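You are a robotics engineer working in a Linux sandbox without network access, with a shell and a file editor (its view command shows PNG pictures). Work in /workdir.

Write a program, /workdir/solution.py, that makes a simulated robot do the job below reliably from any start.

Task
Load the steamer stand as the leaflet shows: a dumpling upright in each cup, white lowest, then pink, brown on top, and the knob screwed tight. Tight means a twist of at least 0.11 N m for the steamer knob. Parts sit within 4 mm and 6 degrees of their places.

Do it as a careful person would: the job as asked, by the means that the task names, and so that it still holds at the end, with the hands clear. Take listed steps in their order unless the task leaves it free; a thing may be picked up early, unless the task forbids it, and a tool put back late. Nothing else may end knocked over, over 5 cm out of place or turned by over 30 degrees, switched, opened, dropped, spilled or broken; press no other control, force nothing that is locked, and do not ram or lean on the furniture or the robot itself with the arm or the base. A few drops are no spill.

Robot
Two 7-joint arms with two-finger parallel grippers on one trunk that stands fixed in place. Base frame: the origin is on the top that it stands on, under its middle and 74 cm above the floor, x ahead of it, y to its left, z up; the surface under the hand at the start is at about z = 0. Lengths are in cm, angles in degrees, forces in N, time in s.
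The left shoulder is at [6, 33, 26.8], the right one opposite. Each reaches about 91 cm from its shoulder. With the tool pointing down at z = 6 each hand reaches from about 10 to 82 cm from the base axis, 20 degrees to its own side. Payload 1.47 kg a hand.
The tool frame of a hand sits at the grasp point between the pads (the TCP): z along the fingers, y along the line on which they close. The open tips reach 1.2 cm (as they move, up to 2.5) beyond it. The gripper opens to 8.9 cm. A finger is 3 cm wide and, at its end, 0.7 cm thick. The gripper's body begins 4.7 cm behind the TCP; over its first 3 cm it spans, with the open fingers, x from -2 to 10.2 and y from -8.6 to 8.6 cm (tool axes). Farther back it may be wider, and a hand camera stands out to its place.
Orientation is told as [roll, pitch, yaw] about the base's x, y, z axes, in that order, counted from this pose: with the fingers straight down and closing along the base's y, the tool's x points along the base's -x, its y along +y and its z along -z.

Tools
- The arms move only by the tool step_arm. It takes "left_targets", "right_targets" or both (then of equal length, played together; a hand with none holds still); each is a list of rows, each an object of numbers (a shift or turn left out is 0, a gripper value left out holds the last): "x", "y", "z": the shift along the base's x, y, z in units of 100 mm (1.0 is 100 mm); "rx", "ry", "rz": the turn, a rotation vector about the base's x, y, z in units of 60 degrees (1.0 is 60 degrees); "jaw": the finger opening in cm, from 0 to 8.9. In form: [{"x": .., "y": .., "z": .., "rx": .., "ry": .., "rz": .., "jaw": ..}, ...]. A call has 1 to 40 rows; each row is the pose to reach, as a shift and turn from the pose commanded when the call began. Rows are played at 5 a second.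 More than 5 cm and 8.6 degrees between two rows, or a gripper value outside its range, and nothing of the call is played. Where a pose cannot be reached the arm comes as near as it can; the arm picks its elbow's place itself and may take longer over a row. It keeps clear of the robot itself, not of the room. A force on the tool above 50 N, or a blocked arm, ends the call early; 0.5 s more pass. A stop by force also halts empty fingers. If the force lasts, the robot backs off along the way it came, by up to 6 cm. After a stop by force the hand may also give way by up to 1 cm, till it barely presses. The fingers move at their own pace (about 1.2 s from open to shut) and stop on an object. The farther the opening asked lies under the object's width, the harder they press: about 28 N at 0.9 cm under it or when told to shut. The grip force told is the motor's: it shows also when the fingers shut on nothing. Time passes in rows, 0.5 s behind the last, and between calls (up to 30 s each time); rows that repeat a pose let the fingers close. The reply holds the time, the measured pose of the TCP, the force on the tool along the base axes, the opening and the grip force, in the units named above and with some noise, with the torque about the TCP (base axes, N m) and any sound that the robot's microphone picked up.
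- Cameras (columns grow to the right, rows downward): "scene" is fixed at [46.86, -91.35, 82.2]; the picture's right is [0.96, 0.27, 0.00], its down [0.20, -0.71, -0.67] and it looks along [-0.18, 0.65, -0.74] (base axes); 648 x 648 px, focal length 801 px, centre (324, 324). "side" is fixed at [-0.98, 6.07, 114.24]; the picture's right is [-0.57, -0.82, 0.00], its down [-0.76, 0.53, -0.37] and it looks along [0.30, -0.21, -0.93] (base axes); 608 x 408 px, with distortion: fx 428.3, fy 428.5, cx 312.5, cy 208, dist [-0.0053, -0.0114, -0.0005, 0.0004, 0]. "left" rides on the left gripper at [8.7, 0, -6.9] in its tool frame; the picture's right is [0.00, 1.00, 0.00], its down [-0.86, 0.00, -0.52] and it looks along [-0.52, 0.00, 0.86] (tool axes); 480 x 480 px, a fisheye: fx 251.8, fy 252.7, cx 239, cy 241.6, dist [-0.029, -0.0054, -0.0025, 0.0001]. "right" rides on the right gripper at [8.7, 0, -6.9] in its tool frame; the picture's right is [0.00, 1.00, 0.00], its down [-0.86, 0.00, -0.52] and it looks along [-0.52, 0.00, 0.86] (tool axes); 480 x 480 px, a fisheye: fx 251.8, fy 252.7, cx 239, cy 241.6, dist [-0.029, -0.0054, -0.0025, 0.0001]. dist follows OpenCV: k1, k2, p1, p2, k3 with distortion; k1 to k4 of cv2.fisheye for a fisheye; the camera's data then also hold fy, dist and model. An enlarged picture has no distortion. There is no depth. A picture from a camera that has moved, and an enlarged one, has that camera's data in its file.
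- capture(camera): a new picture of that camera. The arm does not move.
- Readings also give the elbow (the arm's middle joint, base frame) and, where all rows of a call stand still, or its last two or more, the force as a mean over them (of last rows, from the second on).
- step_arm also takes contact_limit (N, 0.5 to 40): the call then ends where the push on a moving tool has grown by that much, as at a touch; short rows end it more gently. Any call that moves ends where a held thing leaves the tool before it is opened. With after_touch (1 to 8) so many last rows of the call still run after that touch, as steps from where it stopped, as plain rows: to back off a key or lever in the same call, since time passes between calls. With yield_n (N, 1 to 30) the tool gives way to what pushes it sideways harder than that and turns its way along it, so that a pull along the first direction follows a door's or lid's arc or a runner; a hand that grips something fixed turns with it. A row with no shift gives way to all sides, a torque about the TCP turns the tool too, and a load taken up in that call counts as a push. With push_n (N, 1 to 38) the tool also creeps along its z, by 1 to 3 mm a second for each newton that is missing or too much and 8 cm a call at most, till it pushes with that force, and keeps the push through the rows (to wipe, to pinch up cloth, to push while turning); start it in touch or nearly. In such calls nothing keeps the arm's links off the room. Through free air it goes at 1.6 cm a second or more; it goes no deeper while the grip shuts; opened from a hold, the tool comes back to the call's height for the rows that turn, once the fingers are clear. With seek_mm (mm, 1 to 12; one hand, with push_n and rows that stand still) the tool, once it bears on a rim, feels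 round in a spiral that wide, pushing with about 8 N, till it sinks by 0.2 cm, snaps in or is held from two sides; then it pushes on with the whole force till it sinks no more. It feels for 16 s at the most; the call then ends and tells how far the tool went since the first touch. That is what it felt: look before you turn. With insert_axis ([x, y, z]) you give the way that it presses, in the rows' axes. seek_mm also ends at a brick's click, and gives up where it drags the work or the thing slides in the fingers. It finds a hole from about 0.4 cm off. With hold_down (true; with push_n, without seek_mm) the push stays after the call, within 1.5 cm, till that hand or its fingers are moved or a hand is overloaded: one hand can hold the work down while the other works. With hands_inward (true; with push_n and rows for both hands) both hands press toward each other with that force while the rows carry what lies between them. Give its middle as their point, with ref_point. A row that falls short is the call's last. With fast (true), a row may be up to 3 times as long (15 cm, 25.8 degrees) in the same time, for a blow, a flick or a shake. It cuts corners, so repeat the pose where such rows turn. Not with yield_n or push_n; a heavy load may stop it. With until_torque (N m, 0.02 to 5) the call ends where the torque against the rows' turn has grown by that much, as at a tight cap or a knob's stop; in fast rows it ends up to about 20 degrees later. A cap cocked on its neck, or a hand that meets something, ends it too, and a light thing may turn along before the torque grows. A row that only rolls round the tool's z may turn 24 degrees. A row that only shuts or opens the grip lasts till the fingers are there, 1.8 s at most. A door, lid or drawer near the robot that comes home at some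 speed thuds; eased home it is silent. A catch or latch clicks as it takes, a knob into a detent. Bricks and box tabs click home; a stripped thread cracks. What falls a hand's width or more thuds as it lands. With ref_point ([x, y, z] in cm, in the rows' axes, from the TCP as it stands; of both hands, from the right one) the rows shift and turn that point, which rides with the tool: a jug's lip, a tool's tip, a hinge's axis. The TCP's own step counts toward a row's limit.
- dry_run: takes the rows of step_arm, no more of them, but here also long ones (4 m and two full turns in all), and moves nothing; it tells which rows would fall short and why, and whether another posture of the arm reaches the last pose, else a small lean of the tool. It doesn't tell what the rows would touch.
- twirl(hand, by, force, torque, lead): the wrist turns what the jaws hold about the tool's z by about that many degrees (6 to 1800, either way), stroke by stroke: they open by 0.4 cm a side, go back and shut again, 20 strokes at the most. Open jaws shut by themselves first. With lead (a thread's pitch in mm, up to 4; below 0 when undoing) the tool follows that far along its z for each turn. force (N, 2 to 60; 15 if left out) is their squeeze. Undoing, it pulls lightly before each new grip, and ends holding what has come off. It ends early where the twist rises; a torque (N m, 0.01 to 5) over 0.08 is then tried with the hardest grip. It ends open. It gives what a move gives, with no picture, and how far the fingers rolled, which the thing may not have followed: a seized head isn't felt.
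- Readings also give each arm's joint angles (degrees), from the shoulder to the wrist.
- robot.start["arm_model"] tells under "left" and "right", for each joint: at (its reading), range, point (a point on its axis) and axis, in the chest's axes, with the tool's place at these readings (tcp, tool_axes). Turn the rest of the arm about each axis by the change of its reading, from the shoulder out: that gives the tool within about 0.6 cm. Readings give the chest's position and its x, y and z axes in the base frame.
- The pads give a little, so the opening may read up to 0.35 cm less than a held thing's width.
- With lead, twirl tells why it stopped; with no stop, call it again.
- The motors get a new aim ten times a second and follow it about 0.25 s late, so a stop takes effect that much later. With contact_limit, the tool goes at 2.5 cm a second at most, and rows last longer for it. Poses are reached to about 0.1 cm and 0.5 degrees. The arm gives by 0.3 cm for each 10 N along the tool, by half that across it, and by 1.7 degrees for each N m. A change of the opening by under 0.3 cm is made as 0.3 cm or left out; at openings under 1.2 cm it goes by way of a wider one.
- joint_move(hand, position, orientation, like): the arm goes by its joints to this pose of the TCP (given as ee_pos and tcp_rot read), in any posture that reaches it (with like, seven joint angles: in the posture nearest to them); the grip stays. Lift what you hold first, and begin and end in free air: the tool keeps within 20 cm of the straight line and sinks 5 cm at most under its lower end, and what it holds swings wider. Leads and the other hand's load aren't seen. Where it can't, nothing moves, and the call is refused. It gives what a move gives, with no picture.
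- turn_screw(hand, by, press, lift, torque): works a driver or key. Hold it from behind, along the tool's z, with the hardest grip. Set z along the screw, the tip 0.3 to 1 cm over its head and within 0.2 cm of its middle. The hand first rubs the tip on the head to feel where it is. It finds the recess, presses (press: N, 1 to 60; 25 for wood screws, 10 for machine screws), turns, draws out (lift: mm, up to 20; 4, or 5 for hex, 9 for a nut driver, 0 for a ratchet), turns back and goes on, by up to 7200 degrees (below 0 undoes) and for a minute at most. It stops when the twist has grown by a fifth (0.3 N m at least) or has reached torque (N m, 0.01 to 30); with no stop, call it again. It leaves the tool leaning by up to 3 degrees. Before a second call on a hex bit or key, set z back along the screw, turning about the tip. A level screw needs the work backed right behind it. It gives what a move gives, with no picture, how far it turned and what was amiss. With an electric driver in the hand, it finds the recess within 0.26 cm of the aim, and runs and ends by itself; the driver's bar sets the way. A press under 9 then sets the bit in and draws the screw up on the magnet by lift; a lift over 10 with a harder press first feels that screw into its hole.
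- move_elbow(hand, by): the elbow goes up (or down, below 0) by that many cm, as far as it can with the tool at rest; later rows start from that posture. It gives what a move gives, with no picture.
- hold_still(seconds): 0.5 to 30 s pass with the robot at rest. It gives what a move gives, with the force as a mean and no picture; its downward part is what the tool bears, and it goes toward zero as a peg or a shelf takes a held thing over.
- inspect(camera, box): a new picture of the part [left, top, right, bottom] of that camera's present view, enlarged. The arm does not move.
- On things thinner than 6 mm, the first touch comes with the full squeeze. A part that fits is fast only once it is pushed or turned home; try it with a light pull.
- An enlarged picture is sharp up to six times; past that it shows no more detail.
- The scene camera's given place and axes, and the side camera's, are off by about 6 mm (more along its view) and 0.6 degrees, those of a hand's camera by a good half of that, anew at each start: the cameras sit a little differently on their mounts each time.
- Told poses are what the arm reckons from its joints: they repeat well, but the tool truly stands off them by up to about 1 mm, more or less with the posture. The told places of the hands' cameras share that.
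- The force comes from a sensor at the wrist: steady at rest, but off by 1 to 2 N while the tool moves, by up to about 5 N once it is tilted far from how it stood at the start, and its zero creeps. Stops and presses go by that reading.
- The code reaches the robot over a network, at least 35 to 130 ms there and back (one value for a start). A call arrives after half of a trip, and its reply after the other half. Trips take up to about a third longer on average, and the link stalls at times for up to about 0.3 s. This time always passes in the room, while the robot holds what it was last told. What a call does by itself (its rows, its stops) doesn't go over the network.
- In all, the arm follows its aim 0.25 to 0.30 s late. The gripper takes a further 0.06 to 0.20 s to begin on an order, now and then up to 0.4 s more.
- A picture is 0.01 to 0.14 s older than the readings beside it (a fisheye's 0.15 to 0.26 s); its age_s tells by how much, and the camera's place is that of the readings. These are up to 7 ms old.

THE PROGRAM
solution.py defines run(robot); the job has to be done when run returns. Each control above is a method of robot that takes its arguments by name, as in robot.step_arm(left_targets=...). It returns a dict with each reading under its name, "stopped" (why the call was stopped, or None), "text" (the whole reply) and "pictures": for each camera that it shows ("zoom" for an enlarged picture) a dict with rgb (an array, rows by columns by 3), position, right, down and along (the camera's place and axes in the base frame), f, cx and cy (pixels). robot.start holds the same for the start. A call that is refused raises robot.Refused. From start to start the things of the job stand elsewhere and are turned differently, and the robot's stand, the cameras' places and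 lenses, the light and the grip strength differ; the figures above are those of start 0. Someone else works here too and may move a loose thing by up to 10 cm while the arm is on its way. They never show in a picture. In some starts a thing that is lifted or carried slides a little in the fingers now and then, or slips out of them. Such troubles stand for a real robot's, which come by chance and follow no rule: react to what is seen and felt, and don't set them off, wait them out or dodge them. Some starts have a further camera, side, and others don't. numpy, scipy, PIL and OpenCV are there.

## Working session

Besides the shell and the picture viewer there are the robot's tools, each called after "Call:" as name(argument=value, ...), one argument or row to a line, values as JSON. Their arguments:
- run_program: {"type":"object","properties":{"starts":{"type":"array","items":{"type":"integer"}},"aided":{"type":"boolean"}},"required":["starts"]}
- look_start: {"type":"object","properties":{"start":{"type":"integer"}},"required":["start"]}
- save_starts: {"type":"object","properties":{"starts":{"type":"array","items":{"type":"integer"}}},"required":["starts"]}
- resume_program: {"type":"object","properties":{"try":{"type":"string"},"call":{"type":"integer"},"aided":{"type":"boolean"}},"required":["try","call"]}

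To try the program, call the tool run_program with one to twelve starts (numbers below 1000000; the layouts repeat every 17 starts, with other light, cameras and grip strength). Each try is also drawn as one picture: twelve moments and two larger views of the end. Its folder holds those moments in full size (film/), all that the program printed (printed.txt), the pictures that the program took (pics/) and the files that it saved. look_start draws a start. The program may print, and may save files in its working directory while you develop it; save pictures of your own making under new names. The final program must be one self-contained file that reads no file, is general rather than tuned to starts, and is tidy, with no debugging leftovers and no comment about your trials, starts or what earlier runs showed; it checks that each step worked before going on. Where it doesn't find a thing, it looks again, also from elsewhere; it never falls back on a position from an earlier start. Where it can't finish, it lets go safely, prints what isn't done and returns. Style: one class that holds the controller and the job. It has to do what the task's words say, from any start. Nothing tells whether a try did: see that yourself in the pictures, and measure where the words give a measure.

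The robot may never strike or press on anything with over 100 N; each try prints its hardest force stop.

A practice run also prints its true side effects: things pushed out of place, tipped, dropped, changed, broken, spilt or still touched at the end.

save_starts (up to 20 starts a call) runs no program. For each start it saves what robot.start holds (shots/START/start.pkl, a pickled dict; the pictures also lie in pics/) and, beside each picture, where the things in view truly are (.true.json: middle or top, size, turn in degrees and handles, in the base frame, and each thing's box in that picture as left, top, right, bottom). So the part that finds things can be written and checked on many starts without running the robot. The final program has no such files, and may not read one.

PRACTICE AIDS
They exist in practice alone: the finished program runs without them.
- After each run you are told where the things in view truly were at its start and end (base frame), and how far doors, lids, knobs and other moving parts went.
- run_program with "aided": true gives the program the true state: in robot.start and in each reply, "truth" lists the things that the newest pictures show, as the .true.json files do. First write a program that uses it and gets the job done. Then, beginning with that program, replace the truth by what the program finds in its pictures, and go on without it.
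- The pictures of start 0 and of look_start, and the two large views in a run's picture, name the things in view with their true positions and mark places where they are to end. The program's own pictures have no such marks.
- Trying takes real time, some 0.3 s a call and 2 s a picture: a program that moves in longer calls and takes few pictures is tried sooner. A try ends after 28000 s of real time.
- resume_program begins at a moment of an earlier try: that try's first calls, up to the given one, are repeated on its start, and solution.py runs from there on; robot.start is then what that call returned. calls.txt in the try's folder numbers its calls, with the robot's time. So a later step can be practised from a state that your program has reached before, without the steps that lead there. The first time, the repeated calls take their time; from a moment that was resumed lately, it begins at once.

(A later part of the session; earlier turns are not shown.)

```bash
cd /workdir && cat dev/build.sh dev/dbg.py dev/e8.py dev/sub.py dev/show.py dev/replay.py dev/fake.py
```

```text
#!/bin/bash
# usage: build.sh [dev scripts...]
cd /workdir; cat src/*.py "$@" > solution.py; python -m pyflakes solution.py 2>/dev/null; python -c "import ast;ast.parse(open('solution.py').read())"


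import pickle, time
np.set_printoptions(precision=2, suppress=True, linewidth=190)
_out = open('log.txt', 'w'); _print = print
def print(*a, **k):
    _print(*a, file=_out, flush=True)
    if str(a[0]).startswith(('Setback', 'Not', 'The')): _print(str(a[0])[:110])


class Dev(Steamer):
    log = []; calls = 0

    def true_of(s, thing):
        name = {'plate': 'steamer plate', 'stand': 'steamer stand'}.get(thing['kind'], thing['kind'])
        L = [t for t in s.state.get('truth') or [] if name in t['name']]
        c = thing['place'] + thing['rot'][:, 2] * {'plate': 2.3, 'stand': 8.1, 'knob': 1.3}.get(thing['kind'], 1.6)
        return c, min(L, key=lambda t: np.linalg.norm(t['centre'] - c), default=None)

    def truth(s, thing):
        c, t = s.true_of(thing)
        if not t: return 'tilt %.0f' % tilt_of(thing['rot'])
        y = ' dyaw %.0f' % wrap(heading(thing['rot'][:, 0]) - t['yaw'], 90) if thing['kind'] == 'plate' else ''
        return 'est-true %s tilt %.0f/%s%s' % (c - t['centre'], tilt_of(thing['rot']), t['tilt'], y)

    def slim(s, v):
        return {k: cv2.imencode('.jpg', x, [1, 96, cv2.IMWRITE_JPEG_SAMPLING_FACTOR, cv2.IMWRITE_JPEG_SAMPLING_FACTOR_444])[1] if k == 'rgb' else x for k, x in v.items() if k not in ('energy', 'direction')}

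    def keep(s, what, thing, views, **k):
        s.log.append(dict(what=what, thing=thing and dict(thing), views=[s.slim(v) for v in views], things=[dict(t) for t in s.things if t is not thing and t is not s.held], truth=s.state.get('truth'), mount=s.mount, blocks=s.blocks, leaflet=s.leaflet, tray=s.tray, border=s.border, t=s.state['t'], **k))

    def note(s, what, *a):
        d = s.state; head = '%6.1f c%d %-8s' % (d['t'], s.calls, what)
        if what in ('measure', 'held'):
            print(head, '#%d' % len(s.log), a[0]['kind'], a[0]['place'], 'sup %.2f' % a[2], s.truth(a[0])); s.keep(what, a[0], [a[1]], support=a[2])
        elif what == 'calibrate': print(head, s.mount, len(a[1]), 'sup %.2f' % a[2], s.truth(a[0]))
        elif what == 'map':
            print(head, '#%d' % len(s.log), len(s.things), 'counter', np.array(s.blocks[3][1][1]), 'leaflet', s.leaflet[0][:2], ' '.join('%s(%.0f,%.0f)' % (t['kind'][:2], *t['place'][:2]) for t in s.things if 'tier' not in t or t is s.stand))
            s.keep(what, None, a[0])
        elif what == 'placed':
            c, t = s.true_of(a[0]); P = s.true_of(s.top())[1]
            if t and P:
                cups = np.array(P['centre']) + CUPS @ turn(2, P['yaw']).T; off = min((t['centre'] - cups)[:, :2], key=np.linalg.norm); R = s.pose('right')[1]
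                print(head, 'off %.2f' % np.linalg.norm(off), 'out %.2f side %.2f' % (off @ np.cross(R[:, 1], UP)[:2], off @ R[:2, 1]), 'tilt', t['tilt'], 'z', t['centre'][2])
        elif what == 'filled':
            try:
                s.go_and_look(s.stand['place'], s.top()['place'][2] + 27, -20, -3); s.settle()
                print(head, '#%d' % len(s.log)); s.keep(what, s.top(), [s.enlarge(s.top()['place'] + 2 * UP, 9)])
            except Setback: print(head, 'no view')
        else:
            print(head, a[0]['kind'] if a and isinstance(a[0], dict) else '', *[x for x in a if not isinstance(x, dict)], 'w', d['right_opening'], 'g', d['right_grasp_force'], 'F', d['right_contact_force'], 'T', d['right_ft_torque'])

    def save(s, name='state.pkl'):
        pickle.dump({k: v for k, v in s.__dict__.items() if k not in ('robot', 'state')} | dict(st={k: v for k, v in s.state.items() if k != 'pictures'}), open(name, 'wb'))
        print('SAVED', name, 't', s.state['t'], 'call', s.calls)

    @classmethod
    def load(c, robot, path):
        s = c.__new__(c); d = pickle.load(open(path, 'rb')); s.__dict__.update(d); s.robot = robot; s.state = dict(d['st']); s.state.update(robot.start); return s

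    def dump(s):
        pickle.dump(s.log, open('log.pkl', 'wb')); print('cpu', time.process_time())

    def call(s, name, **a):
        try: r = Steamer.call(s, name, **a)
        except s.robot.Refused as e:
            print('       REFUSED', name, str(e)[:200], s.joints('right'), np.array(a.get('like', []))); raise
        s.calls += 1
        if name == 'joint_move' and abs(s.joints(a['hand']) - a['like']).max() > 12: print('       POSTURE', s.joints(a['hand']), np.array(a['like']))
        if r.get('stopped'): print('%6.1f c%d   STOP' % (r['t'], s.calls), name, r['stopped'][:95], r['right_ee_pos'], 'w', r['right_opening'], 'g', r['right_grasp_force'])
        for l in r.get('text', '').split('\n'):
            if 'sound' in l.lower() or 'heard' in l.lower(): print('       SOUND', l[:150])
        return r

    def route(s, hand, a, b, barred, lean):
        t = time.process_time(); c = Steamer.route(s, hand, a, b, barred, lean)
        if c is None or len(c) > 5 or time.process_time() - t > 3: print('       ROUTE', c and len(c), a, b, s.travel_gap(hand, np.array([a, b])), '%.1fs' % (time.process_time() - t))
        return c


def run(robot):
    s = Dev(robot)
    try: s.work()
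    finally: print('The end', s.tight); s.dump()
def sub(p,*pairs):
    p='/workdir/'+p; t=open(p).read()
    for a,b in zip(pairs[::2],pairs[1::2]):
        assert t.count(a)==1,(p,a,t.count(a)); t=t.replace(a,b)
    open(p,'w').write(t)
exec(open('/workdir/dev/lib.py').read())
def load(run): return pickle.load(open(glob.glob(f'/workdir/runs/{run}/log.pkl')[0],'rb'))
def thaw(v):
    rgb=cv2.imdecode(v['rgb'],1); return dict(v,rgb=rgb,**edge_field(tones(rgb)))
def show(run,ids,size=400):
    L=load(run); ims=[]
    for i in ids:
        e=L[i]; t=e['thing']
        for v in map(thaw,e['views']):
            im=draw(v,outline(t['kind'],t['place'],t['rot'],v['place'])[0] if t else np.zeros((1,3)),k=2)
            cv2.putText(im,'%s #%d %s'%(run[-8:],i,e['what']),(5,30),0,1,(0,255,255),2); ims.append(cv2.resize(im,(size,size),interpolation=cv2.INTER_AREA))
    return ims
def sheet(ims,cols=3,out='/tmp/v.png'):
    while len(ims)%cols: ims.append(0*ims[0])
    cv2.imwrite(out,np.vstack([np.hstack(ims[i:i+cols]) for i in range(0,len(ims),cols)]))
if __name__=='__main__':
    ims=[]
    for a in sys.argv[1:]:
        r,i=a.split(':'); ims+=show(r,[int(x) for x in i.split(',')])
    sheet(ims)
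exec(open('/workdir/dev/show.py').read().split("if __name__")[0])
class Replay(Steamer):
    def note(s,what,*a): s.notes.append((what,*a))
    def enlarge(s,*a): return s.v
    def capture(s): return s.v
_d=pickle.load(open('/workdir/shots/0/start.pkl','rb')); _s=Replay(types.SimpleNamespace(start=_d))
def at(e,k=0):
    s=_s; s.notes=[]; v=s.v=thaw(e['views'][k])
    for key in ('mount','blocks','leaflet','tray','border'): setattr(s,key,e[key])
    s.things=[dict(t) for t in e['things']]; t=e['thing'] and dict(e['thing'])
    if t: s.things.append(t)
    s.stand=([x for x in s.things if x['kind']=='stand']+[None])[0]; s.plates=sorted([x for x in s.things if x['kind']=='plate' and 'tier' in x],key=lambda x:x['tier']); s.held=None
    p,R=v['tool']; s.state.update(right_ee_pos=p,right_tcp_rot=Rotation.from_matrix(R@TOOL_DOWN).as_euler('xyz',degrees=True),right_opening=v['opening'])
    return s,t
def true(e,t):
    c=t['place']+t['rot'][:,2]*{'plate':2.3,'stand':8.1}.get(t['kind'],1.6)
    return min([x for x in e['truth'] or [] if t['kind'] in x['name']],key=lambda x:np.linalg.norm(x['centre']-c),default=None)
exec(open('dev/t9.py').read().split("if __name__")[0]); import json
np.set_printoptions(precision=0)
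def truth_of(n):
    T={}
    for f in glob.glob(f'/workdir/shots/{n}/pics/*.true.json'):
        for t in json.load(open(f))['things']: T[(t['name'],tuple(t['centre']))]=t
    return list(T.values())
KNOBS={0:(44,-17),1:(48,-46),2:(56,-45),3:(51,-36),4:(37,-38),5:(65,-42),6:(48,-23),7:(26,-43),8:(18,-32),9:(42,-45),10:(38,-22),12:(43,-37),11:(27.6,-40.7)}
class Fake(Steamer):
    jm=0; V=False; worst=0; deg=0
    def put(s,h,q):
        p,R=s.tool_at(h,np.array(q)); s.state[h+'_joint angles']=np.array(q); s.state[h+'_ee_pos']=p[0]; s.state[h+'_tcp_rot']=Rotation.from_matrix(R[0]@TOOL_DOWN).as_euler('xyz',degrees=True)
    def call(s,name,**a):
        if name=='joint_move': s.deg+=abs(s.joints(a['hand'])-a['like']).max(); s.put(a['hand'],a['like']); s.jm+=1
        if name=='step_arm':
            r=a['right_targets'][-1]
            if 'jaw' in r: s.state['right_opening']=max(r['jaw'],1.8)
            d=np.array([r.get(k,0) for k in 'xyz'])*10
            if 'contact_limit' in a and s.held and s.held['kind']=='plate': d[2]+=0.3
            if 'contact_limit' in a and s.held and s.held['kind']=='knob': d[2]+=0.55
            if d.any():
                tr,ok=s.follow('right',s.joints('right'),d,int(np.linalg.norm(d)/2)+1); s.put('right',tr[0,-1])
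                if not ok[0] or s.joint_room('right',tr[0]).min()<-4: print('      glide trouble',tr[0,-1])
        s.state['stopped']=None
        return dict(stopped=None)
    def enlarge(s,*a): return 1
    def capture(s): return 1
    def measure(s,*a,**k): return True
    def gripping(s,k): return True
    def measure_held(s,view=None,standing=False):
        t,(p,R)=s.held,s.pose('right'); t['place'],t['rot']=p+R@t['in_hand'][0],R@t['in_hand'][1]; return True
    def hover(s,ways):
        j=s.jm; t=time.process_time(); w=Steamer.hover(s,ways)
        if s.V or w['cost']>(7 if s.held is None else 5) or s.jm-j>6 or w['q'][5]<0: print('     ','put ' if s.held else 'pick',s.pose('right')[0],'tilt %.0f'%tilt_of(w['rot']@TOOL_DOWN),'cost %.1f'%w['cost'],w['q'],'moves',s.jm-j,'%.1fs'%(time.process_time()-t))
        return w
    def put_down(s):
        t=s.held; a=t['place']; Steamer.put_down(s); print('      carried off',t['kind'],a,t['place'])
    def route(s,*a):
        c=Steamer.route(s,*a)
        if c is None: print('      no route',a[1],a[2],a[4])
        return c
def make(n):
    d=pickle.load(open(f'shots/{n}/start.pkl','rb')); s=Fake(types.SimpleNamespace(start=d,Refused=KeyError)); sh=SHIFT[n]
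    s.put('left',PARKED); s.put('right',[0,-10,0,110,0,80,0.])
    s.things=[dict(kind=t['name'].replace('steamer ','').replace(' dumpling',''),place=np.array([*t['centre'][:2],t['foot_top_z'][0]]),rot=turn(2,t['yaw'])) for t in truth_of(n)]
    if n in KNOBS: s.things.append(dict(kind='knob',place=np.r_[KNOBS[n],0.],rot=np.eye(3)))
    s.stand=[t for t in s.things if t['kind']=='stand'][0]; s.stand['tier']=-1
    s.leaflet=np.array([54.8,-35.5+sh-(2 if n in(1,4) else 0),0]),np.eye(3); s.tray=np.array([36.5,-42.5+sh,0]),np.eye(3)
    s.blocks=MAST+[((73.3,-300,0),(200,300,200)),((11,-300,0),(200,-59.9+sh,16.9)),((47.3,-300,44),(200,-63+sh,200))]; s.fence_off()
    if os.path.exists(f'dev/world{n}.pkl'): s.__dict__.update(pickle.load(open(f'dev/world{n}.pkl','rb')))
    return s
if __name__=='__main__':
  for n in map(int,sys.argv[1:]):
    s=make(n); t0=time.process_time(); print(n,len(s.things),flush=True)
    try:
        for c in COLOURS:
            s.make_room(); s.carry_off(); s.add_plate()
            for cup in range(4):
                if s.loose(c): s.add_dumpling(c,cup)
        if s.loose('knob'):
            s.add_knob(); k=s.stack()[-1] if 0 else [t for t in s.stack() if t['kind']=='knob'][0]; W=s.stroking(k); print('   stroking',len(W),['%.1f'%w['cost'] for w in sorted(W,key=lambda w:w['cost'])[:1]]); s.hover(W)
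    except Setback as e: print('   SETBACK',e,c,cup if s.plates else '',s.held and s.held['kind'],[t['place'] for t in s.loose(c)])
    print('   moves',s.jm,'deg %.0f'%s.deg,'cpu %.0f'%(time.process_time()-t0),flush=True)
```

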